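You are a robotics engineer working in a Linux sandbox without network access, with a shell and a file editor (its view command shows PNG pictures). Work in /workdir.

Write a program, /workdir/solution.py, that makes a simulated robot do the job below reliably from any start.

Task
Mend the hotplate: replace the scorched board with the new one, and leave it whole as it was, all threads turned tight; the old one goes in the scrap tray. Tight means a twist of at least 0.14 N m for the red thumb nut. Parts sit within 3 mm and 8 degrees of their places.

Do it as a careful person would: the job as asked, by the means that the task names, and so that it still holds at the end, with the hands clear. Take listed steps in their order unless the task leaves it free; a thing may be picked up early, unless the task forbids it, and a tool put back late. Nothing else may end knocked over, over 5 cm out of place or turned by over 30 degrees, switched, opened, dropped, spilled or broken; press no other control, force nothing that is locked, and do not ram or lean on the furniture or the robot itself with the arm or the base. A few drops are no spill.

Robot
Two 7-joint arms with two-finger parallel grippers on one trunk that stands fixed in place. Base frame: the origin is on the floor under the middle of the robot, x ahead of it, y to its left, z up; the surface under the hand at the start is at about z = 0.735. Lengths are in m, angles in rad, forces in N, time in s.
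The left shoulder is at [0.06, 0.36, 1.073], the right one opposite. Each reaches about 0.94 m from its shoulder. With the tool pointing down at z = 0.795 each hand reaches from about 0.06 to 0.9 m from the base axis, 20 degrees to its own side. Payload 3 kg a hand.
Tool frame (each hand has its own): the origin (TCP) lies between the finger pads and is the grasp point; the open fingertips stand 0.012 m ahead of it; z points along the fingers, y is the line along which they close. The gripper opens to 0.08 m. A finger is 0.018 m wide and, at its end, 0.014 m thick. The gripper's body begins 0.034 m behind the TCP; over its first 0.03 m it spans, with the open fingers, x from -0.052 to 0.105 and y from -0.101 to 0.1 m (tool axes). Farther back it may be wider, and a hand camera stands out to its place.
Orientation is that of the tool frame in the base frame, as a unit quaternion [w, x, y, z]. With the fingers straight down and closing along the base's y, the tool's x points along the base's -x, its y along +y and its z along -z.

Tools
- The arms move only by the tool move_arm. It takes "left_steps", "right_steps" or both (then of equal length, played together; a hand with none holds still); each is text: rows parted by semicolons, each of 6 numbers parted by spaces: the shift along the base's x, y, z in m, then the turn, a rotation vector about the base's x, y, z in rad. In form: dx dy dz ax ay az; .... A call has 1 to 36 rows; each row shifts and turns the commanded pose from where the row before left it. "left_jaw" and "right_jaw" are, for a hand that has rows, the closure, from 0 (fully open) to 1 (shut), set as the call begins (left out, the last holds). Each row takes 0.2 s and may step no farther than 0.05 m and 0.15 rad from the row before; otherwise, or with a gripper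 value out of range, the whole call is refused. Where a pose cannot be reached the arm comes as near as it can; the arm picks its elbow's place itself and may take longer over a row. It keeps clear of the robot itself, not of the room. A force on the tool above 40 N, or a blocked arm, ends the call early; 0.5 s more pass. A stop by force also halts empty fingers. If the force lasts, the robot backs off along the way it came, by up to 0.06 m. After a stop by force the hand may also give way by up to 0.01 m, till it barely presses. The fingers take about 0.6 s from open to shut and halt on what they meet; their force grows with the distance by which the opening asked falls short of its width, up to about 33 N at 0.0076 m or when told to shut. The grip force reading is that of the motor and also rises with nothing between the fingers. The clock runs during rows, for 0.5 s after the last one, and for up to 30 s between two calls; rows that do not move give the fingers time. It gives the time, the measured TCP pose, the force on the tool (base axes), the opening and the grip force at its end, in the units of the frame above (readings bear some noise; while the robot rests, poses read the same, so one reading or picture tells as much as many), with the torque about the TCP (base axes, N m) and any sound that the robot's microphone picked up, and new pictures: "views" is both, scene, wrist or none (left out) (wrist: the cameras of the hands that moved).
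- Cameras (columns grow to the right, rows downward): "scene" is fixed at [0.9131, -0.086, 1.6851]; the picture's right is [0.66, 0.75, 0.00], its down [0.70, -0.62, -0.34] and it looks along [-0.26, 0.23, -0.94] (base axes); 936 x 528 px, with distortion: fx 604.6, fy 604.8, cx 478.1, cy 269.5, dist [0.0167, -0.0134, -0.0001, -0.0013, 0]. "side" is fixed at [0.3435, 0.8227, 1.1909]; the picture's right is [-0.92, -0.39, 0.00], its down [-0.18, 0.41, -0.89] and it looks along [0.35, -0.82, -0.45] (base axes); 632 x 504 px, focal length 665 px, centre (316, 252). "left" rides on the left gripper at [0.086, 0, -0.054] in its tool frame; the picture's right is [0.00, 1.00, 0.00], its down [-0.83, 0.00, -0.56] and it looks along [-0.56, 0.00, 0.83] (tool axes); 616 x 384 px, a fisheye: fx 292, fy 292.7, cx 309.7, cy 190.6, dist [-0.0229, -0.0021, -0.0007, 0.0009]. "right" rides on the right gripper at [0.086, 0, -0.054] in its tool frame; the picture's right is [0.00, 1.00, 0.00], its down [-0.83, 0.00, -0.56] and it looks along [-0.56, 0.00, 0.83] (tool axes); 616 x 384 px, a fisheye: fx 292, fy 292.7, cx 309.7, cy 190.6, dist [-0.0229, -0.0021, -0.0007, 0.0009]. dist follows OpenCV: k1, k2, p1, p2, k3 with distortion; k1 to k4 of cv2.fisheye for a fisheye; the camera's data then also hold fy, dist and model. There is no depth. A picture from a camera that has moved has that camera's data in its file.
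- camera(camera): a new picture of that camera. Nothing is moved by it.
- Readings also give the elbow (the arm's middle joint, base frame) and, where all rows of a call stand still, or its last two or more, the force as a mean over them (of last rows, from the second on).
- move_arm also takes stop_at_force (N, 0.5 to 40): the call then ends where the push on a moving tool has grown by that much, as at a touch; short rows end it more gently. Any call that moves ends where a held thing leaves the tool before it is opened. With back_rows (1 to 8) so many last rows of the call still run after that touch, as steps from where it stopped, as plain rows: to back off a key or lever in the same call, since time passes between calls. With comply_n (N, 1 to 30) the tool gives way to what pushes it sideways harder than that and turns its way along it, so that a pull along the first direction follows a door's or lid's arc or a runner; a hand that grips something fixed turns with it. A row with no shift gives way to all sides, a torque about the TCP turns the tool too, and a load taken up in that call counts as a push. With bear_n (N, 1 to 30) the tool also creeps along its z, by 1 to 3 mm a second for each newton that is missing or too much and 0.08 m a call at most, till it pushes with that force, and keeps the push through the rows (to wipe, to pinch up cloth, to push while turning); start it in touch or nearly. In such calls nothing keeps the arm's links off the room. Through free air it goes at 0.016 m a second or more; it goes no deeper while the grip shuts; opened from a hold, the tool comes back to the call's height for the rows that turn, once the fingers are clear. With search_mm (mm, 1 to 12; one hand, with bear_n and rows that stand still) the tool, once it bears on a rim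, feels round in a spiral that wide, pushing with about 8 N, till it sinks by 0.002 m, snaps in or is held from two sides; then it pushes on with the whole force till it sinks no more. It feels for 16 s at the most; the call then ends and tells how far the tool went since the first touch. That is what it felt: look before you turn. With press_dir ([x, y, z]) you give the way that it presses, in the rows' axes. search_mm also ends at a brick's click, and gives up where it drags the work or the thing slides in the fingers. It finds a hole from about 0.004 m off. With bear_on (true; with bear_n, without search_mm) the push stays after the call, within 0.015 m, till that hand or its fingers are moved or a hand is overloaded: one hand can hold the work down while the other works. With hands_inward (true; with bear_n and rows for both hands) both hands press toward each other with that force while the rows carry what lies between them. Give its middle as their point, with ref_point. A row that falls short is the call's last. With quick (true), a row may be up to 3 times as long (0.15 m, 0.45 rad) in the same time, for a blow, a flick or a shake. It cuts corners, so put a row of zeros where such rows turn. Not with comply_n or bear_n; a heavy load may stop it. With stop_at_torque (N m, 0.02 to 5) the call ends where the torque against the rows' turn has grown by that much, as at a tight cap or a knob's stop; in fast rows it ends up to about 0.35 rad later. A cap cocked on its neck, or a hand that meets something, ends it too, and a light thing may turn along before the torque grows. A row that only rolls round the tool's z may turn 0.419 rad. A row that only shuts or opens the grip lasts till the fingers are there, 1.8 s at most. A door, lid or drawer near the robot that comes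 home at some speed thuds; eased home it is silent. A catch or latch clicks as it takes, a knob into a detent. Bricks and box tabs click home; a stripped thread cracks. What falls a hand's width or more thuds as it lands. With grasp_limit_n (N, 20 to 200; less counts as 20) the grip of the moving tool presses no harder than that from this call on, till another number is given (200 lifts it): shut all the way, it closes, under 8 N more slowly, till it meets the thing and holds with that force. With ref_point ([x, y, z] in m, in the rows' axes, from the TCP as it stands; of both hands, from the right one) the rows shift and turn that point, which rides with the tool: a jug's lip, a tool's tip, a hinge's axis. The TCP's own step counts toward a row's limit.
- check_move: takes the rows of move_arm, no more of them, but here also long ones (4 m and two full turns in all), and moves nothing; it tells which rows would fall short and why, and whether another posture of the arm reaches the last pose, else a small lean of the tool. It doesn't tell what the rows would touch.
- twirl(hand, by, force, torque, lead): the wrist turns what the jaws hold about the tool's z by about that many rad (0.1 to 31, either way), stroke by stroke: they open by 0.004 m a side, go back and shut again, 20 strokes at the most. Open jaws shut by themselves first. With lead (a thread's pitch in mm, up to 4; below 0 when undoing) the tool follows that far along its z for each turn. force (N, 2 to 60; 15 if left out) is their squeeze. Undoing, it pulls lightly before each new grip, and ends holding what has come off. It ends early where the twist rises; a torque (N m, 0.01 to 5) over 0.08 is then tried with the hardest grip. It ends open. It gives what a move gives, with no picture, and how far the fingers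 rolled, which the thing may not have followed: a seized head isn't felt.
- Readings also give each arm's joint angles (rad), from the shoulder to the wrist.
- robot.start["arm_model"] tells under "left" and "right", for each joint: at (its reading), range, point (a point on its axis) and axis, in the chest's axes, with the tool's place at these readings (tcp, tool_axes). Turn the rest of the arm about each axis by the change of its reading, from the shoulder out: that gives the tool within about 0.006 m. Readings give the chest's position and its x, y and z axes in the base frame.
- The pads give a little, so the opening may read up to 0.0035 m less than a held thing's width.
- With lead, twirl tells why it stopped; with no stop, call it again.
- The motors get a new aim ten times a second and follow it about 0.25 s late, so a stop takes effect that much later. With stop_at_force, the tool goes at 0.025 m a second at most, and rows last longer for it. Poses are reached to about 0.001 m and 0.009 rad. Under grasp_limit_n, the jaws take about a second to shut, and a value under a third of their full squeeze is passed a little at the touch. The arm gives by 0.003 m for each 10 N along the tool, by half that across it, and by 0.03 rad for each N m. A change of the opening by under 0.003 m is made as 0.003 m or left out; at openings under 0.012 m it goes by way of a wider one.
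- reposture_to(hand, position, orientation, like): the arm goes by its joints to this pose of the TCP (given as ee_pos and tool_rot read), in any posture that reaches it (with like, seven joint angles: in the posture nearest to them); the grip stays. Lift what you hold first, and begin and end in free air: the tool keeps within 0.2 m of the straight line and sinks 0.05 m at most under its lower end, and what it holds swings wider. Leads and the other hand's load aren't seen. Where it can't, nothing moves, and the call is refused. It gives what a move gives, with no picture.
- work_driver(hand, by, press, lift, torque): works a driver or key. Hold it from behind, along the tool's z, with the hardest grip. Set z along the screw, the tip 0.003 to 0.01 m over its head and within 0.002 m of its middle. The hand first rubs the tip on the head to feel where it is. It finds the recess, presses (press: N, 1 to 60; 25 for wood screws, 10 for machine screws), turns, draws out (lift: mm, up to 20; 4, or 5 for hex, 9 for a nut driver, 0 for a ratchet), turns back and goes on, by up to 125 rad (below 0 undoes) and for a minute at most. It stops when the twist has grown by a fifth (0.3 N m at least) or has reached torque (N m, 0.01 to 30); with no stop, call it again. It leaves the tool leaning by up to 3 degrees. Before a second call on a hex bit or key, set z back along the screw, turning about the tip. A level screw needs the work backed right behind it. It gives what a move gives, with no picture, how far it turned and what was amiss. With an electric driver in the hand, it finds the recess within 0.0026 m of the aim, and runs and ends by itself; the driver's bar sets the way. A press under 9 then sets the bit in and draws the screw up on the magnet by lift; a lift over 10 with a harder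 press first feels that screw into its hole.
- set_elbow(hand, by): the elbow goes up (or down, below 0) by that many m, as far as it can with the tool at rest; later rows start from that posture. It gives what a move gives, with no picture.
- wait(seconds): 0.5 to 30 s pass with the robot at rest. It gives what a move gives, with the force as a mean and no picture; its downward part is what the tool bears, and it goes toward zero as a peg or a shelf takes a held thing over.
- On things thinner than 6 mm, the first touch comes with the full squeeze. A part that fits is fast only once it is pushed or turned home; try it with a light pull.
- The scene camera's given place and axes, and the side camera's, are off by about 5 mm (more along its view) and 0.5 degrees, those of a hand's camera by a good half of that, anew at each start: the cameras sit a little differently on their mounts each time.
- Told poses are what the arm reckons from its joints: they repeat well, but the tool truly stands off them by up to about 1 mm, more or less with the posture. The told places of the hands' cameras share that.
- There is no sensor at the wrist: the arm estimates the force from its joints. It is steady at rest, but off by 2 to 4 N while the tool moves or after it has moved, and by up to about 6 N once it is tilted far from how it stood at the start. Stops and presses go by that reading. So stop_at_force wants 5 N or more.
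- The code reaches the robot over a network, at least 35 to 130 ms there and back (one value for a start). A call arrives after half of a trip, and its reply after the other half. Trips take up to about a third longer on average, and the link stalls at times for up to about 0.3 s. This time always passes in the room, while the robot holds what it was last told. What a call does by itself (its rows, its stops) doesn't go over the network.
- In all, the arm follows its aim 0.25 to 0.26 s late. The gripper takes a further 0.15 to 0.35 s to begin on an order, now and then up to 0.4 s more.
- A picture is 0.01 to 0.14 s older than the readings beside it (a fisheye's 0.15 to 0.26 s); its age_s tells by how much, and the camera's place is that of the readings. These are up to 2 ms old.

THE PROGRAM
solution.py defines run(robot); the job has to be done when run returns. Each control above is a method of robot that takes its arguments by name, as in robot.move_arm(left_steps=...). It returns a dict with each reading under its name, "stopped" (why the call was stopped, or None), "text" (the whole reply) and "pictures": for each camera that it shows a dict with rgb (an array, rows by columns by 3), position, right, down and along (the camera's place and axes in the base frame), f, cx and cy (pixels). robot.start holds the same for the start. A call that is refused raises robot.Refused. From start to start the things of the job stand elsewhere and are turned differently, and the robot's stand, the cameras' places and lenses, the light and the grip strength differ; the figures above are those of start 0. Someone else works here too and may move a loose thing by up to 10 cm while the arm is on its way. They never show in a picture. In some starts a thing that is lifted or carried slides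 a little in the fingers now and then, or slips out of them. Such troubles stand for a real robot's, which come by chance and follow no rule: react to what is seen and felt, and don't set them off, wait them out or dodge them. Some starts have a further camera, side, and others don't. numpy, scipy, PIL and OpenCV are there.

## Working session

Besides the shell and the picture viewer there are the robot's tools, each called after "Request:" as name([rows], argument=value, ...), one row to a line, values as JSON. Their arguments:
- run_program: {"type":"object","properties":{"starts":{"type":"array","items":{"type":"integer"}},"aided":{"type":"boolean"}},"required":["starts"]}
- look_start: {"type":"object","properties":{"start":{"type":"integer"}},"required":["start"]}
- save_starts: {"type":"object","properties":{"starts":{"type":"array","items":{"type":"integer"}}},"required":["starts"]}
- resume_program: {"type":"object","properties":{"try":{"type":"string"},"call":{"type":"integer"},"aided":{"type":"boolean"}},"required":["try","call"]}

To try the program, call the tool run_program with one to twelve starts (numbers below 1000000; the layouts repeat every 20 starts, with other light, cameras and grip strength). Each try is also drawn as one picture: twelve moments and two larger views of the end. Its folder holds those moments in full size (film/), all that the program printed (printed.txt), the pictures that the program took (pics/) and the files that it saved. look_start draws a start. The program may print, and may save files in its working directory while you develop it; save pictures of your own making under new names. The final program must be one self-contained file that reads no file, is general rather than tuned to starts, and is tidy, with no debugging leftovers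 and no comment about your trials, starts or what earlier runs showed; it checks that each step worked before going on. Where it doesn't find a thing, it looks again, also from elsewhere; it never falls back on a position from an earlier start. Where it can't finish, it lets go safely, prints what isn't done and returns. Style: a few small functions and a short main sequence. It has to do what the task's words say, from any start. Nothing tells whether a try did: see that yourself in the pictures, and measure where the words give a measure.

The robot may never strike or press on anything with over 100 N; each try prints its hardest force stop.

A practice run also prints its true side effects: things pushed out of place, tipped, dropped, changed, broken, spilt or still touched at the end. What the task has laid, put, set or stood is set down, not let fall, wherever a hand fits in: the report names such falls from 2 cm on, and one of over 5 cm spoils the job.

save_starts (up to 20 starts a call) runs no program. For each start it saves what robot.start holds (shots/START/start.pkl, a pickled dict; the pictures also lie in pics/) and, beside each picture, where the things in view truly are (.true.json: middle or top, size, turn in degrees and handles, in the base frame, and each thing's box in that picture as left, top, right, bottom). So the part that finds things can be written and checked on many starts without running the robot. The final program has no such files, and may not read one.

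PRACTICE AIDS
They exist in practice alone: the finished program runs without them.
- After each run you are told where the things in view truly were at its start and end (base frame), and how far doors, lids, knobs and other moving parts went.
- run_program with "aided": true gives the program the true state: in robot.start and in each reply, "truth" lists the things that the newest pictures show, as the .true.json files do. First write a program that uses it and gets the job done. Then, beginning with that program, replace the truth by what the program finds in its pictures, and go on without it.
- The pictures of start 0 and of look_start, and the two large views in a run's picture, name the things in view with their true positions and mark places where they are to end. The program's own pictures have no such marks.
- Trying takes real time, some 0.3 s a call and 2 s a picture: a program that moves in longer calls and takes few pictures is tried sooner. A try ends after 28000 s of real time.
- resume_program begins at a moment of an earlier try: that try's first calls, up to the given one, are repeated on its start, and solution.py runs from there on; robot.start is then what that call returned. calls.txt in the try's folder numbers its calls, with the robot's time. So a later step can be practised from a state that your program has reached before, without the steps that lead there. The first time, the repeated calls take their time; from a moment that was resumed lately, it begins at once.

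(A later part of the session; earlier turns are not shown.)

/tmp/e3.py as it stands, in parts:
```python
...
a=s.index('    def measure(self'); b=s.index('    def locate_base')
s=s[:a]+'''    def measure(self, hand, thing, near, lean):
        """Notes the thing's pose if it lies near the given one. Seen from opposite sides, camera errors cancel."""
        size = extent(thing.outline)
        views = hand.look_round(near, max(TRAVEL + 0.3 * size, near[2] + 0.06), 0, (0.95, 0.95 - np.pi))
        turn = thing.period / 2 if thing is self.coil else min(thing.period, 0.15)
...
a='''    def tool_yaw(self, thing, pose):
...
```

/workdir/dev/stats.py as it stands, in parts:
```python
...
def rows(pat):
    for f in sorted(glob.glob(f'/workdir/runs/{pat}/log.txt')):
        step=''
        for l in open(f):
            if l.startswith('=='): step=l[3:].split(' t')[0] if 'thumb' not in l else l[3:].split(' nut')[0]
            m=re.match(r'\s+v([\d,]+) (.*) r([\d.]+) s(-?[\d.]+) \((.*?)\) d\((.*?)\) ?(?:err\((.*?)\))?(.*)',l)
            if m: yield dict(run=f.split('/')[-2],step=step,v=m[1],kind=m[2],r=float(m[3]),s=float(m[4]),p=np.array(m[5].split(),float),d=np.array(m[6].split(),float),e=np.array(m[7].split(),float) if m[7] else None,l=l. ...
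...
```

Request:
run_program(starts=[172,173,174,175,176,177,178,179,180,181,182,183])

```text
start 172: the program ran to its end; ended at 1953 s after 657 calls; force stops 0; side effects: none; picture: runs/028_start172/film.png
truly, at the start (base frame, m): hotplate middle [0.597, 0.019, 0.766], turned -95.0 degrees; new board middle [0.63, 0.254, 0.745], turned 18.0 degrees; air duct middle [0.544, 0.013, 0.756], turned -95.0 degrees; heating coil middle [0.598, 0.038, 0.78], turned -95.0 degrees; heat sensor middle [0.599, 0.049, 0.796], turned -95.0 degrees; red thumb nut middle [0.592, -0.033, 0.784], turned -95.0 degrees; red thumb nut middle [0.673, 0.084, 0.784], turned -95.0 degrees; red thumb nut middle [0.531, 0.095, 0.784], turned -95.0 degrees; scorched board middle [0.546, -0.007, 0.753], turned -95.0 degrees; scrap top [0.636, -0.299, 0.739], turned -80.0 degrees; scrap tray middle [0.636, -0.299, 0.746], turned -80.0 degrees; soldering gun plug middle [0.768, -0.174, 0.773], turned -99.0 degrees; power strip switch middle [0.8, -0.18, 0.765], turned to 12.0 degrees (shut -12.0, open 12.0); soldering gun cord middle [0.829, -0.171, 0.758]; power strip middle [0.847, -0.187, 0.748], turned -99.0 degrees; timer knob middle [0.565, -0.526, 0.747], turned -90.0 degrees
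truly, at the end (base frame, m): hotplate middle [0.589, 0.027, 0.766], turned -95.0 degrees; new board middle [0.538, 0.001, 0.753], turned -95.0 degrees; air duct middle [0.535, 0.021, 0.756], turned -94.0 degrees; heating coil middle [0.591, 0.045, 0.78], turned -95.0 degrees; heat sensor middle [0.591, 0.057, 0.796], turned -95.0 degrees; red thumb nut middle [0.584, -0.025, 0.784], turned -143.0 degrees; red thumb nut middle [0.665, 0.092, 0.784], turned 79.0 degrees; red thumb nut middle [0.524, 0.103, 0.784], turned 72.0 degrees; scorched board middle [0.636, -0.299, 0.749], turned -80.0 degrees; scrap top [0.636, -0.299, 0.739], turned -80.0 degrees; black box capacitor middle [0.535, 0.52, 0.751], turned -90.0 degrees; timer knob middle [0.565, -0.526, 0.747], turned -90.0 degrees; contact block middle [0.532, -0.595, 0.753], turned -90.0 degrees; round buzzer middle [0.535, 0.595, 0.745], turned -90.0 degrees; fuse carrier middle [0.6, 0.55, 0.747], turned -90.0 degrees; blue gear middle [0.6, -0.588, 0.745], turned -90.0 degrees
truly, parts that move: power strip switch turns from -12 (shut) to 12 (open) degrees: 12 at the start, 12 to 12 on the way, 12 at the end

start 173: the program ran to its end; ended at 2159 s after 1083 calls; force stops 0; side effects: none; picture: runs/028_start173/film.png
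truly, at the start (base frame, m): hotplate middle [0.702, -0.016, 0.766], turned -95.0 degrees; new board middle [0.766, 0.256, 0.745], turned 59.0 degrees; air duct middle [0.649, -0.021, 0.756], turned -95.0 degrees; heating coil middle [0.703, 0.003, 0.78], turned -95.0 degrees; heat sensor middle [0.704, 0.014, 0.796], turned -95.0 degrees; red thumb nut middle [0.697, -0.068, 0.784], turned -95.0 degrees; red thumb nut middle [0.779, 0.049, 0.784], turned -95.0 degrees; red thumb nut middle [0.637, 0.061, 0.784], turned -95.0 degrees; scorched board middle [0.651, -0.042, 0.753], turned -95.0 degrees; scrap top [0.713, -0.296, 0.739], turned -121.0 degrees; scrap tray middle [0.713, -0.296, 0.746], turned -121.0 degrees; timer knob middle [0.665, -0.526, 0.747], turned -90.0 degrees; soldering gun plug middle [0.868, -0.175, 0.773], turned -99.0 degrees; white gear middle [0.745, -0.525, 0.745], turned -90.0 degrees; black box capacitor middle [0.635, 0.52, 0.751], turned -90.0 degrees; contact block middle [0.632, -0.595, 0.753], turned -90.0 degrees
truly, at the end (base frame, m): hotplate middle [0.697, -0.015, 0.766], turned -93.0 degrees; new board middle [0.647, -0.042, 0.753], turned -93.0 degrees; air duct middle [0.643, -0.022, 0.756], turned -93.0 degrees; heating coil middle [0.698, 0.004, 0.78], turned -93.0 degrees; heat sensor middle [0.694, 0.181, 0.741], turned -86.0 degrees; red thumb nut middle [0.606, 0.153, 0.741], turned -80.0 degrees; red thumb nut middle [0.647, 0.392, 0.741], turned -91.0 degrees; red thumb nut middle [0.767, 0.362, 0.741], turned 40.0 degrees; scorched board middle [0.713, -0.295, 0.749], turned 59.0 degrees; scrap top [0.713, -0.296, 0.739], turned -121.0 degrees; black box capacitor middle [0.635, 0.52, 0.751], turned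 -90.0 degrees; contact block middle [0.632, -0.595, 0.753], turned -90.0 degrees; timer knob middle [0.665, -0.526, 0.747], turned -90.0 degrees; round buzzer middle [0.635, 0.595, 0.745], turned -90.0 degrees; fuse carrier middle [0.7, 0.55, 0.747], turned -90.0 degrees; switch cam middle [0.64, -0.658, 0.742], turned -90.0 degrees
truly, parts that move: power strip switch turns from -12 (shut) to 12 (open) degrees: 12 at the start, 12 to 12 on the way, 12 at the end
Setback: the thumb nut 3 slipped out of the fingers.
Setback: cannot find the thumb nut 3.
Setback: cannot find the thumb nut 3.
Setback: something is in the way at the thumb nut 3.
Setback: the fingers missed the thumb nut 3.
Setback: the scorched board slipped out of the fingers.
Setback: the thumb nut 3 does not go into its place.
Setback: the thumb nut 3 does not go into its place.
Setback: the thumb nut 3 does not go into its place.
Setback: the thumb nut 3 does not go into its place.
Setback: the thumb nut 3 does not go into its place.
Setback: the thumb nut 3 does not go into its place.
Setback: the thumb nut 3 does not go into its place.
Could not fit the thumb nut 3: the thumb nut 3 does not go into its place. Not done: fit the thumb nut 3; fit the thumb nut 2; fit the thumb nut 1; fit the heat sensor; leave the hotplate where it stood

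start 174: the program ran to its end; ended at 1996 s after 663 calls; force stops 0; side effects: none; picture: runs/028_start174/film.png
truly, at the start (base frame, m): hotplate middle [0.746, 0.247, 0.766], turned -93.0 degrees; new board middle [0.709, 0.483, 0.745], turned 58.0 degrees; air duct middle [0.693, 0.24, 0.756], turned -93.0 degrees; heating coil middle [0.747, 0.266, 0.78], turned -93.0 degrees; heat sensor middle [0.748, 0.277, 0.796], turned -93.0 degrees; red thumb nut middle [0.743, 0.195, 0.784], turned -93.0 degrees; red thumb nut middle [0.821, 0.314, 0.784], turned -93.0 degrees; red thumb nut middle [0.679, 0.322, 0.784], turned -93.0 degrees; scorched board middle [0.696, 0.22, 0.753], turned -93.0 degrees; scrap top [0.719, -0.045, 0.739], turned -61.0 degrees; scrap tray middle [0.719, -0.045, 0.746], turned -61.0 degrees; timer knob middle [0.665, -0.326, 0.747], turned -90.0 degrees
truly, at the end (base frame, m): hotplate middle [0.736, 0.249, 0.766], turned -92.0 degrees; new board middle [0.687, 0.221, 0.753], turned -92.0 degrees; air duct middle [0.683, 0.24, 0.756], turned -92.0 degrees; heating coil middle [0.737, 0.267, 0.78], turned -92.0 degrees; heat sensor middle [0.737, 0.279, 0.796], turned -92.0 degrees; red thumb nut middle [0.734, 0.197, 0.784], turned 81.0 degrees; red thumb nut middle [0.81, 0.317, 0.784], turned 81.0 degrees; red thumb nut middle [0.668, 0.322, 0.784], turned 129.0 degrees; scorched board middle [0.72, -0.045, 0.749], turned -61.0 degrees; scrap top [0.719, -0.045, 0.739], turned -61.0 degrees; contact block middle [0.632, -0.395, 0.753], turned -90.0 degrees; switch cam middle [0.64, -0.458, 0.742], turned -90.0 degrees; timer knob middle [0.665, -0.326, 0.747], turned -90.0 degrees; blue gear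 middle [0.7, -0.388, 0.745], turned -90.0 degrees; yellow gear middle [0.708, -0.458, 0.745], turned -90.0 degrees; black box capacitor middle [0.635, 0.72, 0.751], turned -90.0 degrees
truly, parts that move: power strip switch turns from -12 (shut) to 12 (open) degrees: 12 at the start, 12 to 12 on the way, 12 at the end; red clip jaw turns from 0 (shut) to 28 (open) degrees: -0 at the start, -0 to -0 on the way, -0 at the end
Setback: the heating coil slipped out of the fingers.

start 175: the program ran to its end; ended at 2047 s after 719 calls; force stops 0; side effects: none; picture: runs/028_start175/film.png
truly, at the start (base frame, m): hotplate middle [0.775, 0.182, 0.766], turned -79.0 degrees; new board middle [0.82, 0.439, 0.745], turned 9.0 degrees; air duct middle [0.726, 0.162, 0.756], turned -79.0 degrees; heating coil middle [0.772, 0.2, 0.78], turned -79.0 degrees; heat sensor middle [0.77, 0.211, 0.796], turned -79.0 degrees; red thumb nut middle [0.785, 0.131, 0.784], turned -79.0 degrees; red thumb nut middle [0.831, 0.265, 0.784], turned -79.0 degrees; red thumb nut middle [0.692, 0.238, 0.784], turned -79.0 degrees; scorched board middle [0.734, 0.143, 0.753], turned -79.0 degrees; scrap top [0.749, -0.125, 0.739], turned -107.0 degrees
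truly, at the end (base frame, m): hotplate middle [0.768, 0.188, 0.766], turned -77.0 degrees; new board middle [0.728, 0.147, 0.753], turned -77.0 degrees; air duct middle [0.719, 0.166, 0.756], turned -77.0 degrees; heating coil middle [0.764, 0.205, 0.78], turned -77.0 degrees; heat sensor middle [0.761, 0.217, 0.796], turned -77.0 degrees; red thumb nut middle [0.779, 0.137, 0.784], turned -150.0 degrees; red thumb nut middle [0.821, 0.273, 0.784], turned -124.0 degrees; red thumb nut middle [0.683, 0.241, 0.784], turned 90.0 degrees; scorched board middle [0.749, -0.125, 0.749], turned 73.0 degrees; scrap top [0.749, -0.125, 0.739], turned -107.0 degrees; contact block middle [0.682, -0.445, 0.753], turned -90.0 degrees; switch cam middle [0.69, -0.508, 0.742], turned -90.0 degrees; timer knob middle [0.715, -0.376, 0.747], turned -90.0 degrees; blue gear middle [0.75, -0.438, 0.745], turned -90.0 degrees; black box capacitor middle [0.685, 0.67, 0.751], turned -90.0 degrees; yellow gear middle [0.758, -0.508, 0.745], turned -90.0 degrees
truly, parts that move: power strip switch turns from -12 (shut) to 12 (open) degrees: 12 at the start, 12 to 12 on the way, 12 at the end; red clip jaw turns from 0 (shut) to 28 (open) degrees: -0 at the start, -0 to -0 on the way, -0 at the end
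Setback: the fingers missed the air duct.

start 176: the program ran to its end; ended at 2141 s after 769 calls; force stops 0; side effects: none; picture: runs/028_start176/film.png
truly, at the start (base frame, m): hotplate middle [0.763, 0.105, 0.766], turned -100.0 degrees; new board middle [0.742, 0.347, 0.745], turned 178.0 degrees; air duct middle [0.71, 0.104, 0.756], turned -100.0 degrees; heating coil middle [0.766, 0.123, 0.78], turned -100.0 degrees; heat sensor middle [0.768, 0.134, 0.796], turned -100.0 degrees; red thumb nut middle [0.754, 0.054, 0.784], turned -100.0 degrees; red thumb nut middle [0.845, 0.163, 0.784], turned -100.0 degrees; red thumb nut middle [0.705, 0.187, 0.784], turned -100.0 degrees; scorched board middle [0.71, 0.083, 0.753], turned -100.0 degrees; scrap top [0.759, -0.161, 0.739], turned -58.0 degrees; scrap tray middle [0.759, -0.161, 0.746], turned -58.0 degrees; black box capacitor middle [0.685, 0.62, 0.751], turned -90.0 degrees; timer knob middle [0.715, -0.426, 0.747], turned -90.0 degrees
truly, at the end (base frame, m): hotplate middle [0.761, 0.103, 0.766], turned -100.0 degrees; new board middle [0.708, 0.081, 0.753], turned -100.0 degrees; air duct middle [0.709, 0.102, 0.756], turned -99.0 degrees; heating coil middle [0.764, 0.121, 0.78], turned -99.0 degrees; heat sensor middle [0.766, 0.133, 0.796], turned -100.0 degrees; red thumb nut middle [0.752, 0.052, 0.784], turned 59.0 degrees; red thumb nut middle [0.842, 0.162, 0.784], turned 58.0 degrees; red thumb nut middle [0.702, 0.185, 0.784], turned 88.0 degrees; scorched board middle [0.76, -0.161, 0.749], turned -58.0 degrees; scrap top [0.759, -0.161, 0.739], turned -58.0 degrees; contact block middle [0.682, -0.495, 0.753], turned -90.0 degrees; switch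 cam middle [0.69, -0.558, 0.742], turned -90.0 degrees; timer knob middle [0.715, -0.426, 0.747], turned -90.0 degrees; black box capacitor middle [0.685, 0.62, 0.751], turned -90.0 degrees; blue gear middle [0.75, -0.488, 0.745], turned -90.0 degrees
truly, parts that move: power strip switch turns from -12 (shut) to 12 (open) degrees: 12 at the start, 12 to 12 on the way, 12 at the end
Setback: the scorched board slipped out of the fingers.

start 177: the program ran to its end; ended at 1884 s after 637 calls; force stops 0; side effects: none; picture: runs/028_start177/film.png
truly, at the start (base frame, m): hotplate middle [0.633, 0.112, 0.766], turned -92.0 degrees; new board middle [0.591, 0.349, 0.745], turned -82.0 degrees; air duct middle [0.581, 0.104, 0.756], turned -92.0 degrees; heating coil middle [0.633, 0.13, 0.78], turned -92.0 degrees; heat sensor middle [0.634, 0.142, 0.796], turned -92.0 degrees; red thumb nut middle [0.631, 0.06, 0.784], turned -92.0 degrees; red thumb nut middle [0.706, 0.181, 0.784], turned -92.0 degrees; red thumb nut middle [0.564, 0.185, 0.784], turned -92.0 degrees; scorched board middle [0.584, 0.083, 0.753], turned -92.0 degrees; scrap top [0.586, -0.169, 0.739], turned -118.0 degrees; scrap tray middle [0.586, -0.169, 0.746], turned -118.0 degrees; soldering gun plug middle [0.768, -0.075, 0.773], turned -99.0 degrees; power strip switch middle [0.799, -0.08, 0.765], turned to 12.0 degrees (shut -12.0, open 12.0); timer knob middle [0.565, -0.426, 0.747], turned -90.0 degrees; soldering gun cord middle [0.829, -0.071, 0.758]; white gear middle [0.645, -0.425, 0.745], turned -90.0 degrees
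truly, at the end (base frame, m): hotplate middle [0.617, 0.12, 0.766], turned -92.0 degrees; new board middle [0.568, 0.091, 0.753], turned -91.0 degrees; air duct middle [0.564, 0.11, 0.756], turned -92.0 degrees; heating coil middle [0.618, 0.138, 0.78], turned -92.0 degrees; heat sensor middle [0.618, 0.15, 0.796], turned -94.0 degrees; red thumb nut middle [0.615, 0.068, 0.784], turned 66.0 degrees; red thumb nut middle [0.69, 0.188, 0.784], turned 78.0 degrees; red thumb nut middle [0.548, 0.193, 0.784], turned 98.0 degrees; scorched board middle [0.586, -0.169, 0.749], turned -119.0 degrees; scrap top [0.586, -0.169, 0.739], turned -119.0 degrees; contact block middle [0.532, -0.495, 0.753], turned -90.0 degrees; timer knob middle [0.565, -0.426, 0.747], turned -90.0 degrees; switch cam middle [0.54, -0.558, 0.742], turned -90.0 degrees; blue gear middle [0.6, -0.488, 0.745], turned -90.0 degrees; yellow gear middle [0.608, -0.558, 0.745], turned -90.0 degrees; white gear middle [0.645, -0.425, 0.745], turned -90.0 degrees
truly, parts that move: power strip switch turns from -12 (shut) to 12 (open) degrees: 12 at the start, 12 to 12 on the way, 12 at the end; red clip jaw turns from 0 (shut) to 28 (open) degrees: -0 at the start, -0 to -0 on the way, -0 at the end

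start 178: the program ran to its end; ended at 1923 s after 689 calls; force stops 0; side effects: none; picture: runs/028_start178/film.png
truly, at the start (base frame, m): hotplate middle [0.618, 0.026, 0.766], turned -93.0 degrees; new board middle [0.635, 0.33, 0.745], turned 143.0 degrees; air duct middle [0.566, 0.018, 0.756], turned -93.0 degrees; heating coil middle [0.619, 0.044, 0.78], turned -93.0 degrees; heat sensor middle [0.62, 0.056, 0.796], turned -93.0 degrees; red thumb nut middle [0.616, -0.026, 0.784], turned -93.0 degrees; red thumb nut middle [0.693, 0.093, 0.784], turned -93.0 degrees; red thumb nut middle [0.551, 0.1, 0.784], turned -93.0 degrees; scorched board middle [0.569, -0.002, 0.753], turned -93.0 degrees; scrap top [0.6, -0.241, 0.739], turned -100.0 degrees; scrap tray middle [0.6, -0.241, 0.746], turned -100.0 degrees; timer knob middle [0.565, -0.476, 0.747], turned -90.0 degrees; white gear middle [0.645, -0.475, 0.745], turned -90.0 degrees; soldering gun plug middle [0.768, -0.125, 0.773], turned -99.0 degrees; power strip switch middle [0.799, -0.13, 0.765], turned to 12.0 degrees (shut -12.0, open 12.0); blue gear middle [0.6, -0.538, 0.745], turned -90.0 degrees
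truly, at the end (base frame, m): hotplate middle [0.603, 0.035, 0.766], turned -93.0 degrees; new board middle [0.554, 0.008, 0.753], turned -93.0 degrees; air duct middle [0.552, 0.028, 0.756], turned -93.0 degrees; heating coil middle [0.604, 0.054, 0.78], turned -93.0 degrees; heat sensor middle [0.605, 0.065, 0.796], turned -93.0 degrees; red thumb nut middle [0.601, -0.017, 0.784], turned 43.0 degrees; red thumb nut middle [0.678, 0.103, 0.784], turned 56.0 degrees; red thumb nut middle [0.536, 0.11, 0.784], turned 84.0 degrees; scorched board middle [0.601, -0.242, 0.749], turned 80.0 degrees; scrap top [0.6, -0.241, 0.739], turned -100.0 degrees; contact block middle [0.532, -0.545, 0.753], turned -90.0 degrees; timer knob middle [0.565, -0.476, 0.747], turned -90.0 degrees; black box capacitor middle [0.535, 0.57, 0.751], turned -90.0 degrees; switch cam middle [0.54, -0.608, 0.742], turned -90.0 degrees; blue gear middle [0.6, -0.538, 0.745], turned -90.0 degrees; round buzzer middle [0.535, 0.645, 0.745], turned -90.0 degrees
truly, parts that move: power strip switch turns from -12 (shut) to 12 (open) degrees: 12 at the start, 12 to 12 on the way, 12 at the end

start 179: the program ran to its end; ended at 1944 s after 649 calls; force stops 0; side effects: none; picture: runs/028_start179/film.png
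truly, at the start (base frame, m): hotplate middle [0.632, 0.183, 0.766], turned -88.0 degrees; new board middle [0.703, 0.443, 0.745], turned -44.0 degrees; air duct middle [0.58, 0.171, 0.756], turned -88.0 degrees; heating coil middle [0.631, 0.202, 0.78], turned -88.0 degrees; heat sensor middle [0.631, 0.213, 0.796], turned -88.0 degrees; red thumb nut middle [0.634, 0.131, 0.784], turned -88.0 degrees; red thumb nut middle [0.7, 0.257, 0.784], turned -88.0 degrees; red thumb nut middle [0.559, 0.252, 0.784], turned -88.0 degrees; scorched board middle [0.585, 0.152, 0.753], turned -88.0 degrees; scrap top [0.649, -0.072, 0.739], turned -111.0 degrees; scrap tray middle [0.649, -0.072, 0.746], turned -111.0 degrees; timer knob middle [0.615, -0.326, 0.747], turned -90.0 degrees; white gear middle [0.695, -0.325, 0.745], turned -90.0 degrees; contact block middle [0.582, -0.395, 0.753], turned -90.0 degrees; blue gear middle [0.65, -0.388, 0.745], turned -90.0 degrees; soldering gun plug middle [0.818, 0.025, 0.773], turned -99.0 degrees
truly, at the end (base frame, m): hotplate middle [0.614, 0.188, 0.766], turned -88.0 degrees; new board middle [0.567, 0.156, 0.753], turned -88.0 degrees; air duct middle [0.562, 0.174, 0.756], turned -88.0 degrees; heating coil middle [0.612, 0.206, 0.78], turned -88.0 degrees; heat sensor middle [0.613, 0.218, 0.796], turned -88.0 degrees; red thumb nut middle [0.615, 0.136, 0.784], turned -96.0 degrees; red thumb nut middle [0.682, 0.261, 0.784], turned 102.0 degrees; red thumb nut middle [0.54, 0.256, 0.784], turned 127.0 degrees; scorched board middle [0.648, -0.072, 0.749], turned -111.0 degrees; scrap top [0.649, -0.072, 0.739], turned -111.0 degrees; contact block middle [0.582, -0.395, 0.753], turned -90.0 degrees; switch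 cam middle [0.59, -0.458, 0.742], turned -90.0 degrees; timer knob middle [0.615, -0.326, 0.747], turned -90.0 degrees; blue gear middle [0.65, -0.388, 0.745], turned -90.0 degrees; yellow gear middle [0.658, -0.458, 0.745], turned -90.0 degrees; black box capacitor middle [0.585, 0.72, 0.751], turned -90.0 degrees
truly, parts that move: power strip switch turns from -12 (shut) to 12 (open) degrees: 12 at the start, 12 to 12 on the way, 12 at the end

start 180: the program ran to its end; ended at 1949 s after 687 calls; force stops 0; side effects: none; picture: runs/028_start180/film.png
truly, at the start (base frame, m): hotplate middle [0.765, 0.15, 0.766], turned -76.0 degrees; new board middle [0.654, 0.382, 0.745], turned -113.0 degrees; air duct middle [0.717, 0.128, 0.756], turned -76.0 degrees; heating coil middle [0.76, 0.168, 0.78], turned -76.0 degrees; heat sensor middle [0.757, 0.18, 0.796], turned -76.0 degrees; red thumb nut middle [0.777, 0.1, 0.784], turned -76.0 degrees; red thumb nut middle [0.816, 0.237, 0.784], turned -76.0 degrees; red thumb nut middle [0.679, 0.202, 0.784], turned -76.0 degrees; scorched board middle [0.726, 0.11, 0.753], turned -76.0 degrees; scrap top [0.715, -0.131, 0.739], turned -98.0 degrees; scrap tray middle [0.715, -0.131, 0.746], turned -98.0 degrees; soldering gun plug middle [0.868, -0.075, 0.773], turned -99.0 degrees; timer knob middle [0.665, -0.426, 0.747], turned -90.0 degrees; white gear middle [0.745, -0.425, 0.745], turned -90.0 degrees; power strip switch middle [0.899, -0.08, 0.765], turned to 12.0 degrees (shut -12.0, open 12.0); black box capacitor middle [0.635, 0.62, 0.751], turned -90.0 degrees
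truly, at the end (base frame, m): hotplate middle [0.756, 0.155, 0.766], turned -75.0 degrees; new board middle [0.718, 0.114, 0.753], turned -75.0 degrees; air duct middle [0.709, 0.132, 0.756], turned -76.0 degrees; heating coil middle [0.751, 0.173, 0.78], turned -75.0 degrees; heat sensor middle [0.749, 0.184, 0.796], turned -76.0 degrees; red thumb nut middle [0.769, 0.105, 0.784], turned -143.0 degrees; red thumb nut middle [0.807, 0.242, 0.784], turned -125.0 degrees; red thumb nut middle [0.67, 0.206, 0.784], turned 74.0 degrees; scorched board middle [0.715, -0.13, 0.749], turned 82.0 degrees; scrap top [0.715, -0.131, 0.739], turned -98.0 degrees; contact block middle [0.632, -0.495, 0.753], turned -90.0 degrees; timer knob middle [0.665, -0.426, 0.747], turned -90.0 degrees; switch cam middle [0.64, -0.558, 0.742], turned -90.0 degrees; black box capacitor middle [0.635, 0.62, 0.751], turned -90.0 degrees; blue gear middle [0.7, -0.488, 0.745], turned -90.0 degrees; yellow gear middle [0.708, -0.558, 0.745], turned -90.0 degrees
truly, parts that move: power strip switch turns from -12 (shut) to 12 (open) degrees: 12 at the start, 12 to 12 on the way, 12 at the end; long nose pliers handle turns from 0 (shut) to 32 (open) degrees: 0 at the start, 0 to 0 on the way, 0 at the end; red clip jaw turns from 0 (shut) to 28 (open) degrees: -0 at the start, -0 to -0 on the way, -0 at the end

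start 181: the program ran to its end; ended at 1889 s after 639 calls; force stops 0; side effects: none; picture: runs/028_start181/film.png
truly, at the start (base frame, m): hotplate middle [0.597, 0.086, 0.766], turned -96.0 degrees; new board middle [0.603, 0.334, 0.745], turned -106.0 degrees; air duct middle [0.544, 0.081, 0.756], turned -96.0 degrees; heating coil middle [0.599, 0.105, 0.78], turned -96.0 degrees; heat sensor middle [0.6, 0.116, 0.796], turned -96.0 degrees; red thumb nut middle [0.592, 0.034, 0.784], turned -96.0 degrees; red thumb nut middle [0.675, 0.15, 0.784], turned -96.0 degrees; red thumb nut middle [0.533, 0.164, 0.784], turned -96.0 degrees; scorched board middle [0.546, 0.061, 0.753], turned -96.0 degrees; scrap top [0.597, -0.194, 0.739], turned -107.0 degrees; scrap tray middle [0.597, -0.194, 0.746], turned -107.0 degrees; soldering gun plug middle [0.768, -0.074, 0.773], turned -99.0 degrees; timer knob middle [0.565, -0.426, 0.747], turned -90.0 degrees; power strip switch middle [0.8, -0.08, 0.765], turned to 12.0 degrees (shut -12.0, open 12.0); white gear middle [0.645, -0.425, 0.745], turned -90.0 degrees; soldering gun cord middle [0.829, -0.071, 0.758]
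truly, at the end (base frame, m): hotplate middle [0.582, 0.095, 0.766], turned -95.0 degrees; new board middle [0.532, 0.068, 0.753], turned -95.0 degrees; air duct middle [0.529, 0.088, 0.756], turned -95.0 degrees; heating coil middle [0.584, 0.113, 0.78], turned -95.0 degrees; heat sensor middle [0.585, 0.125, 0.796], turned -95.0 degrees; red thumb nut middle [0.578, 0.043, 0.784], turned 67.0 degrees; red thumb nut middle [0.659, 0.159, 0.784], turned 103.0 degrees; red thumb nut middle [0.518, 0.172, 0.784], turned 100.0 degrees; scorched board middle [0.597, -0.195, 0.749], turned -107.0 degrees; scrap top [0.597, -0.194, 0.739], turned -107.0 degrees; contact block middle [0.532, -0.495, 0.753], turned -90.0 degrees; timer knob middle [0.565, -0.426, 0.747], turned -90.0 degrees; switch cam middle [0.54, -0.558, 0.742], turned -90.0 degrees; blue gear middle [0.6, -0.488, 0.745], turned -90.0 degrees; black box capacitor middle [0.535, 0.62, 0.751], turned -90.0 degrees; yellow gear middle [0.608, -0.558, 0.745], turned -90.0 degrees
truly, parts that move: power strip switch turns from -12 (shut) to 12 (open) degrees: 12 at the start, 12 to 12 on the way, 12 at the end

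start 182: the program ran to its end; ended at 1919 s after 671 calls; force stops 0; side effects: none; picture: runs/028_start182/film.png
truly, at the start (base frame, m): hotplate middle [0.675, 0.167, 0.766], turned -87.0 degrees; new board middle [0.65, 0.421, 0.745], turned -1.0 degrees; air duct middle [0.623, 0.155, 0.756], turned -87.0 degrees; heating coil middle [0.674, 0.186, 0.78], turned -87.0 degrees; heat sensor middle [0.673, 0.197, 0.796], turned -87.0 degrees; red thumb nut middle [0.677, 0.115, 0.784], turned -87.0 degrees; red thumb nut middle [0.742, 0.241, 0.784], turned -87.0 degrees; red thumb nut middle [0.601, 0.235, 0.784], turned -87.0 degrees; scorched board middle [0.628, 0.135, 0.753], turned -87.0 degrees; scrap top [0.684, -0.074, 0.739], turned -108.0 degrees; scrap tray middle [0.684, -0.074, 0.746], turned -108.0 degrees; timer knob middle [0.615, -0.376, 0.747], turned -90.0 degrees; soldering gun plug middle [0.818, -0.025, 0.773], turned -99.0 degrees
truly, at the end (base frame, m): hotplate middle [0.665, 0.172, 0.766], turned -86.0 degrees; new board middle [0.619, 0.139, 0.753], turned -86.0 degrees; air duct middle [0.613, 0.159, 0.756], turned -86.0 degrees; heating coil middle [0.664, 0.19, 0.78], turned -86.0 degrees; heat sensor middle [0.663, 0.202, 0.796], turned -87.0 degrees; red thumb nut middle [0.668, 0.12, 0.784], turned 68.0 degrees; red thumb nut middle [0.731, 0.248, 0.784], turned 84.0 degrees; red thumb nut middle [0.589, 0.238, 0.784], turned 103.0 degrees; scorched board middle [0.685, -0.074, 0.749], turned -108.0 degrees; scrap top [0.684, -0.075, 0.739], turned -108.0 degrees; contact block middle [0.582, -0.445, 0.753], turned -90.0 degrees; switch cam middle [0.59, -0.508, 0.742], turned -90.0 degrees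; timer knob middle [0.615, -0.376, 0.747], turned -90.0 degrees; blue gear middle [0.65, -0.438, 0.745], turned -90.0 degrees; yellow gear middle [0.658, -0.508, 0.745], turned -90.0 degrees; white gear middle [0.695, -0.375, 0.745], turned -90.0 degrees
truly, parts that move: power strip switch turns from -12 (shut) to 12 (open) degrees: 12 at the start, 12 to 12 on the way, 12 at the end; red clip jaw turns from 0 (shut) to 28 (open) degrees: -0 at the start, -0 to -0 on the way, -0 at the end
Setback: the fingers missed the thumb nut 1.

start 183: the program ran to its end; ended at 1939 s after 657 calls; force stops 0; side effects: none; picture: runs/028_start183/film.png
truly, at the start (base frame, m): hotplate middle [0.655, 0.046, 0.766], turned -82.0 degrees; new board middle [0.634, 0.245, 0.745], turned -163.0 degrees; air duct middle [0.605, 0.028, 0.756], turned -82.0 degrees; heating coil middle [0.652, 0.064, 0.78], turned -82.0 degrees; heat sensor middle [0.65, 0.075, 0.796], turned -82.0 degrees; red thumb nut middle [0.662, -0.006, 0.784], turned -82.0 degrees; red thumb nut middle [0.715, 0.126, 0.784], turned -82.0 degrees; red thumb nut middle [0.574, 0.105, 0.784], turned -82.0 degrees; scorched board middle [0.612, 0.009, 0.753], turned -82.0 degrees; scrap top [0.618, -0.226, 0.739], turned -105.0 degrees; scrap tray middle [0.618, -0.226, 0.746], turned -105.0 degrees; black box capacitor middle [0.585, 0.57, 0.751], turned -90.0 degrees; soldering gun plug middle [0.818, -0.124, 0.773], turned -99.0 degrees
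truly, at the end (base frame, m): hotplate middle [0.648, 0.051, 0.766], turned -82.0 degrees; new board middle [0.604, 0.015, 0.753], turned -82.0 degrees; air duct middle [0.598, 0.033, 0.756], turned -82.0 degrees; heating coil middle [0.645, 0.07, 0.78], turned -82.0 degrees; heat sensor middle [0.644, 0.081, 0.796], turned -83.0 degrees; red thumb nut middle [0.655, 0.0, 0.784], turned -149.0 degrees; red thumb nut middle [0.708, 0.131, 0.784], turned -130.0 degrees; red thumb nut middle [0.568, 0.112, 0.784], turned 72.0 degrees; scorched board middle [0.619, -0.226, 0.749], turned 75.0 degrees; scrap top [0.618, -0.226, 0.739], turned -105.0 degrees; contact block middle [0.582, -0.545, 0.753], turned -90.0 degrees; black box capacitor middle [0.585, 0.57, 0.751], turned -90.0 degrees; timer knob middle [0.615, -0.476, 0.747], turned -90.0 degrees; switch cam middle [0.59, -0.608, 0.742], turned -90.0 degrees; round buzzer middle [0.585, 0.645, 0.745], turned -90.0 degrees; blue gear middle [0.65, -0.538, 0.745], turned -90.0 degrees
truly, parts that move: power strip switch turns from -12 (shut) to 12 (open) degrees: 12 at the start, 12 to 12 on the way, 12 at the end
```

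```bash
cd /workdir; ls runs/028_start173/pics | wc -l; ls runs/028_start173/pics | tail -8; cat dev/mont.py; grep -n twirl runs/028_start173/calls.txt | tr '\n' ';'
```

```text
392
956_left.json
956_left.png
959_left.json
959_left.png
962_left.json
962_left.png
965_left.json
965_left.png
import pickle,cv2,numpy as np,sys
# usage: mont.py run cols crop(l,t,r,b|-) scale tags...
run,cols,crop,sc=sys.argv[1],int(sys.argv[2]),sys.argv[3],float(sys.argv[4])
import glob
run=glob.glob(f'/workdir/runs/{run}*')[0]
ims=[]
for t in sys.argv[5:]:
    if t.endswith('.png'): im=cv2.imread(f'{run}/{t}')
    else: im=pickle.load(open(f'{run}/{t}.pkl','rb'))['pic']['rgb'][:,:,::-1]
    if crop!='-':
        l,tp,r,b=map(int,crop.split(',')); im=im[tp:b,l:r]
    im=cv2.resize(im,None,fx=sc,fy=sc,interpolation=cv2.INTER_CUBIC if sc>=1 else cv2.INTER_AREA)
    cv2.putText(im,t,(3,14),0,0.5,(0,255,255),1); ims.append(im)
H=max(i.shape[0] for i in ims); W=max(i.shape[1] for i in ims)
ims=[cv2.copyMakeBorder(i,0,H-i.shape[0],0,W-i.shape[1],0) for i in ims]
while len(ims)%cols: ims.append(np.zeros_like(ims[0]))
cv2.imwrite('/workdir/dev/a.png',np.vstack([np.hstack(ims[i:i+cols]) for i in range(0,len(ims),cols)]))
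89:89 185.5 s twirl;99:99 262.7 s twirl;109:109 310.2 s twirl;139:139 421.2 s twirl;149:149 498.7 s twirl;159:159 545.4 s twirl;189:189 656.5 s twirl;199:199 734.0 s twirl;209:209 768.0 s twirl;
```

View /workdir/runs/028_start173/film.png

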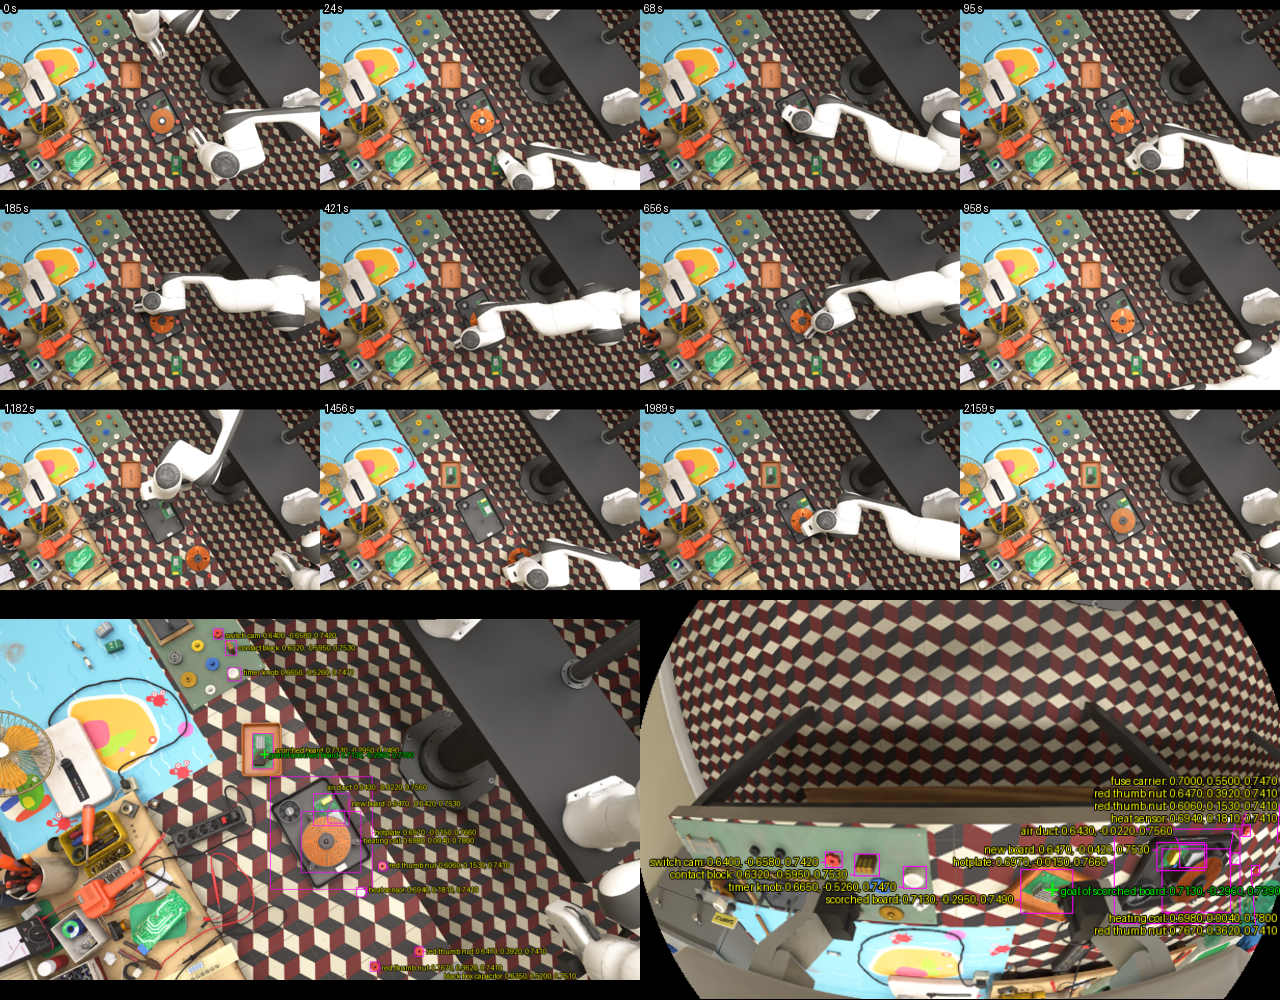

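```bash
cd /workdir; ls runs/028_start173/pics/*.png | xargs -n1 basename | sed 's/_left.png//;s/_right.png/R/' | sort -n | tr '\n' ' '; echo; sed -n 1,400p runs/028_start173/calls.txt | awk '$4=="camera"{printf "%s ",$1}' | cut -c1-600; cat runs/028_start173/pics/965_left.json | head -c 600
```

```text
000 000R 000_scene.png 000_side.png 004 008 011 016 021 024 029 033 037 040 044 048 051 055 059 062 066 085 089 092 096 099 103 111 114 123 126 143 146 149 153 156 159 167 170 178 181 197 200 204 207 210 213 221 224 232 235 245 248 251 254 257 260 263 266 269 272 276 279 282 285 288 291 294 297 300 303 307 310 313 316 319 322 325 328 331 334 337 340 344 347 350 355 358 361 364 371 374 384 387 390 393 396 399 402 418 421 424 427 430 433 449 452 455 458 461 464 479 483 487R 490R 494R 498R 501R 505R 509R 512R 515R 518R 521R 529R 533R 536R 539R 542R 546R 549R 553R 557R 560R 565R 569R 572R 575R 578R 581R 596R 599R 602R 606R 610 613 616 619 636 639 642 645 648 652 655 658 672 675 678 681 684 687 690 693 708 711 714 717 720 723 726 729 779 782 785 788 838 841 844 847 897 900 903 906 956 959 962 965 1015 1018 1021 1024 1074 1077 1080 1083 
4 7 10 14 18 21 25 29 32 35 38 41 44 47 50 53 56 71 74 77 80 83 86 93 96 103 106 121 124 127 130 133 136 143 146 153 156 171 174 177 180 183 186 193 196 203 206 215 218 221 224 227 230 233 236 239 242 245 248 251 254 257 260 263 266 269 272 275 278 281 284 287 290 293 296 299 302 305 308 311 314 317 322 325 328 331 338 341 350 353 356 359 362 365 368 383 386 389 392 395 398 
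{"position": [0.8173, 0.4319, 0.8917], "right": [0.8125, -0.5829, 0.0007], "down": [-0.4828, -0.6722, 0.5613], "along": [-0.3267, -0.4565, -0.8276], "f": 292.0, "cx": 309.7, "cy": 190.6, "fy": 292.7, "dist": [-0.0229, -0.0021, -0.0007, 0.0009], "model": "fisheye", "age_s": 0.233}
```

```bash
cd /workdir; cat > dev/zoom.py <<'E'
import json,sys,glob,cv2,numpy as np
def crop(f,p,half=22,sc=5):
    j=json.load(open(f.replace('.png','.json'))); im=cv2.imread(f)
    l=np.array([j['right'],j['down'],j['along']])@(np.array(p)-j['position']); r=np.hypot(*l[:2]); a=np.arctan2(r,l[2])
    u=l[:2]/r*a*np.polyval([*j['dist'][::-1],1],a*a)*j['f']+[j['cx'],j['cy']]
    c=cv2.getRectSubPix(im,(2*half,2*half),tuple(map(float,u))); c=cv2.resize(c,None,fx=sc,fy=sc,interpolation=cv2.INTER_CUBIC)
    cv2.putText(c,f.split('/')[-1][:-9],(3,14),0,0.5,(0,255,255),1); return c,np.linalg.norm(l),u
if __name__=='__main__':
    run='runs/028_start173/pics/'; rows=[]
    for p in ([0.647,0.392,0.745],[0.767,0.362,0.745],[0.606,0.153,0.745]):
        fs=[f for f in sorted(glob.glob(run+'*_left.png'),key=lambda f:int(f.split('/')[-1].split('_')[0]))]
        c=[(f,)+crop(f,p,34,3) for f in fs]; c=[x for x in c if x[2]<0.19 and abs(x[3][0]-308)<60 and 60<x[3][1]<260]
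        print([x[0].split('/')[-1][:-9] for x in c]); ims=[x[1] for x in (c[:2]+c[-4:])][:6]
        while len(ims)<6: ims.append(ims[0]*0)
        rows.append(np.hstack(ims))
    cv2.imwrite('dev/a.png',np.vstack(rows))
E
python3 dev/zoom.py
```

```text
['197', '200']
['418', '421', '726', '729', '785', '788', '844', '847', '903', '906', '962', '965', '1021', '1024', '1080', '1083']
['143', '146']
```

View /workdir/dev/a.png

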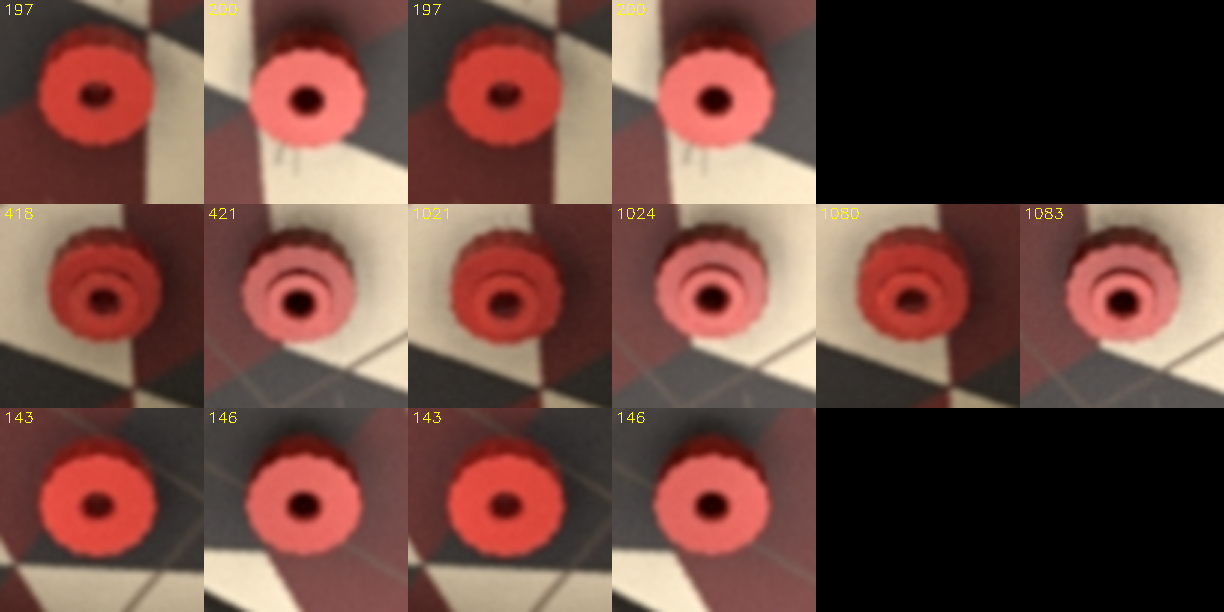

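```bash
cd /workdir; cat dev/drops.py; grep -h "DROP" runs/019_*/log.txt runs/022_*/log.txt | head -5 | cut -c1-220; grep -h "DROP" runs/019_*/log.txt runs/022_*/log.txt | wc -l
```

```text
import re,glob,sys,numpy as np
for f in sorted(glob.glob(f'/workdir/runs/{sys.argv[1]}/log.txt')):
    L=open(f).read().split('\n'); out=[]
    for i,l in enumerate(L):
        m=re.match(r'\s+DROP (.*) (up|travel|down) at \((.*?)\) ->(.*)',l)
        if not m: continue
        p=np.array(m[3].split(),float); c=[(np.array(a.split(),float),b) for a,b in re.findall(r'\((.*?)\) tilt(\S+)',m[4])]
        c=min(c,key=lambda e:np.hypot(*(e[0]-p)[:2])) if c else None
        step=[x for x in L[:i] if x.startswith('==')][-1].split(' t')[0] if 'thumb' not in l else ''
        # outcome
        j=i+1; tr=[]; name=m[1]
        while j<len(L) and not (L[j].startswith('==') and name not in L[j] and 'scrap' not in L[j]) and not L[j].startswith('end'):
            if 'TROUBLE' in L[j] and 'dropped' not in L[j]: tr.append(L[j].split(': ',1)[1][:22])
            if L[j].startswith('FAIL'): tr.append('FAIL'); break
            j+=1
        print(f.split('/')[-2][-2:],name[-11:],m[2],p[:3].round().astype(int),'->',(c[0][:3].round().astype(int),c[1]) if c else None,sorted(set(tr)))
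  DROP heat sensor travel at (-76.0 -12.5 99.3 1.7) -> (-82.1 -64.2 4.0 -27.1) tilt180
  DROP thumb nut 1 travel at (-59.6 50.1 100.4 48.5) -> (-115.6 32.7 0.0 228.9) tilt0 (-42.3 70.1 43.0 -0.1) tilt0 (-41.7 -71.3 43.0 -1.1) tilt0
  DROP thumb nut 2 up at (-43.0 69.5 87.5 180.0) -> (-115.6 32.6 0.0 229.0) tilt0 (-43.6 69.3 48.0 177.0) tilt0 (-42.1 -73.3 43.0 0.0) tilt0
  DROP thumb nut 3 travel at (-128.2 -104.8 101.2 52.6) -> (-114.0 34.3 0.0 228.6) tilt0 (-177.6 128.1 0.0 141.6) tilt0 (-132.9 -107.4 0.0 248.6) tilt0
  DROP heating coil travel at (-125.2 36.9 99.1 -0.0) -> (-155.3 45.5 0.0 0.8) tilt12
116
```

```bash
cd /workdir; python3 - <<'E'
import re,glob,numpy as np,collections
C=collections.defaultdict(collections.Counter)
for f in glob.glob('runs/019_*/log.txt')+glob.glob('runs/022_*/log.txt'):
    for l in open(f):
        m=re.match(r'\s+DROP (.*) (up|travel|down) at \((.*?)\) ->(.*)',l)
        if not m: continue
        p=np.array(m[3].split(),float); c=[(np.array(a.split(),float),b) for a,b in re.findall(r'\((.*?)\) tilt(\S+)',m[4])]
        if not c: C[m[1].rstrip(' 123')]['unseen']+=1; continue
        c=min(c,key=lambda e:np.hypot(*(e[0]-p)[:2])); t=float(c[1])
        C[m[1].rstrip(' 123')]['upright' if t<8 else 'tilted' if t<60 else 'side' if t<130 else 'flipped']+=1
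for k,v in C.items(): print(k,dict(v))
E
```

```text
heat sensor {'upright': 14, 'flipped': 3, 'side': 2, 'unseen': 1}
thumb nut {'upright': 40, 'flipped': 6, 'side': 3, 'tilted': 1, 'unseen': 4}
heating coil {'upright': 11, 'tilted': 6, 'unseen': 2}
air duct {'upright': 6, 'side': 4, 'flipped': 3, 'tilted': 1}
scorched board {'tilted': 1, 'upright': 3, 'flipped': 1}
new board {'upright': 2, 'tilted': 1, 'unseen': 1}
```

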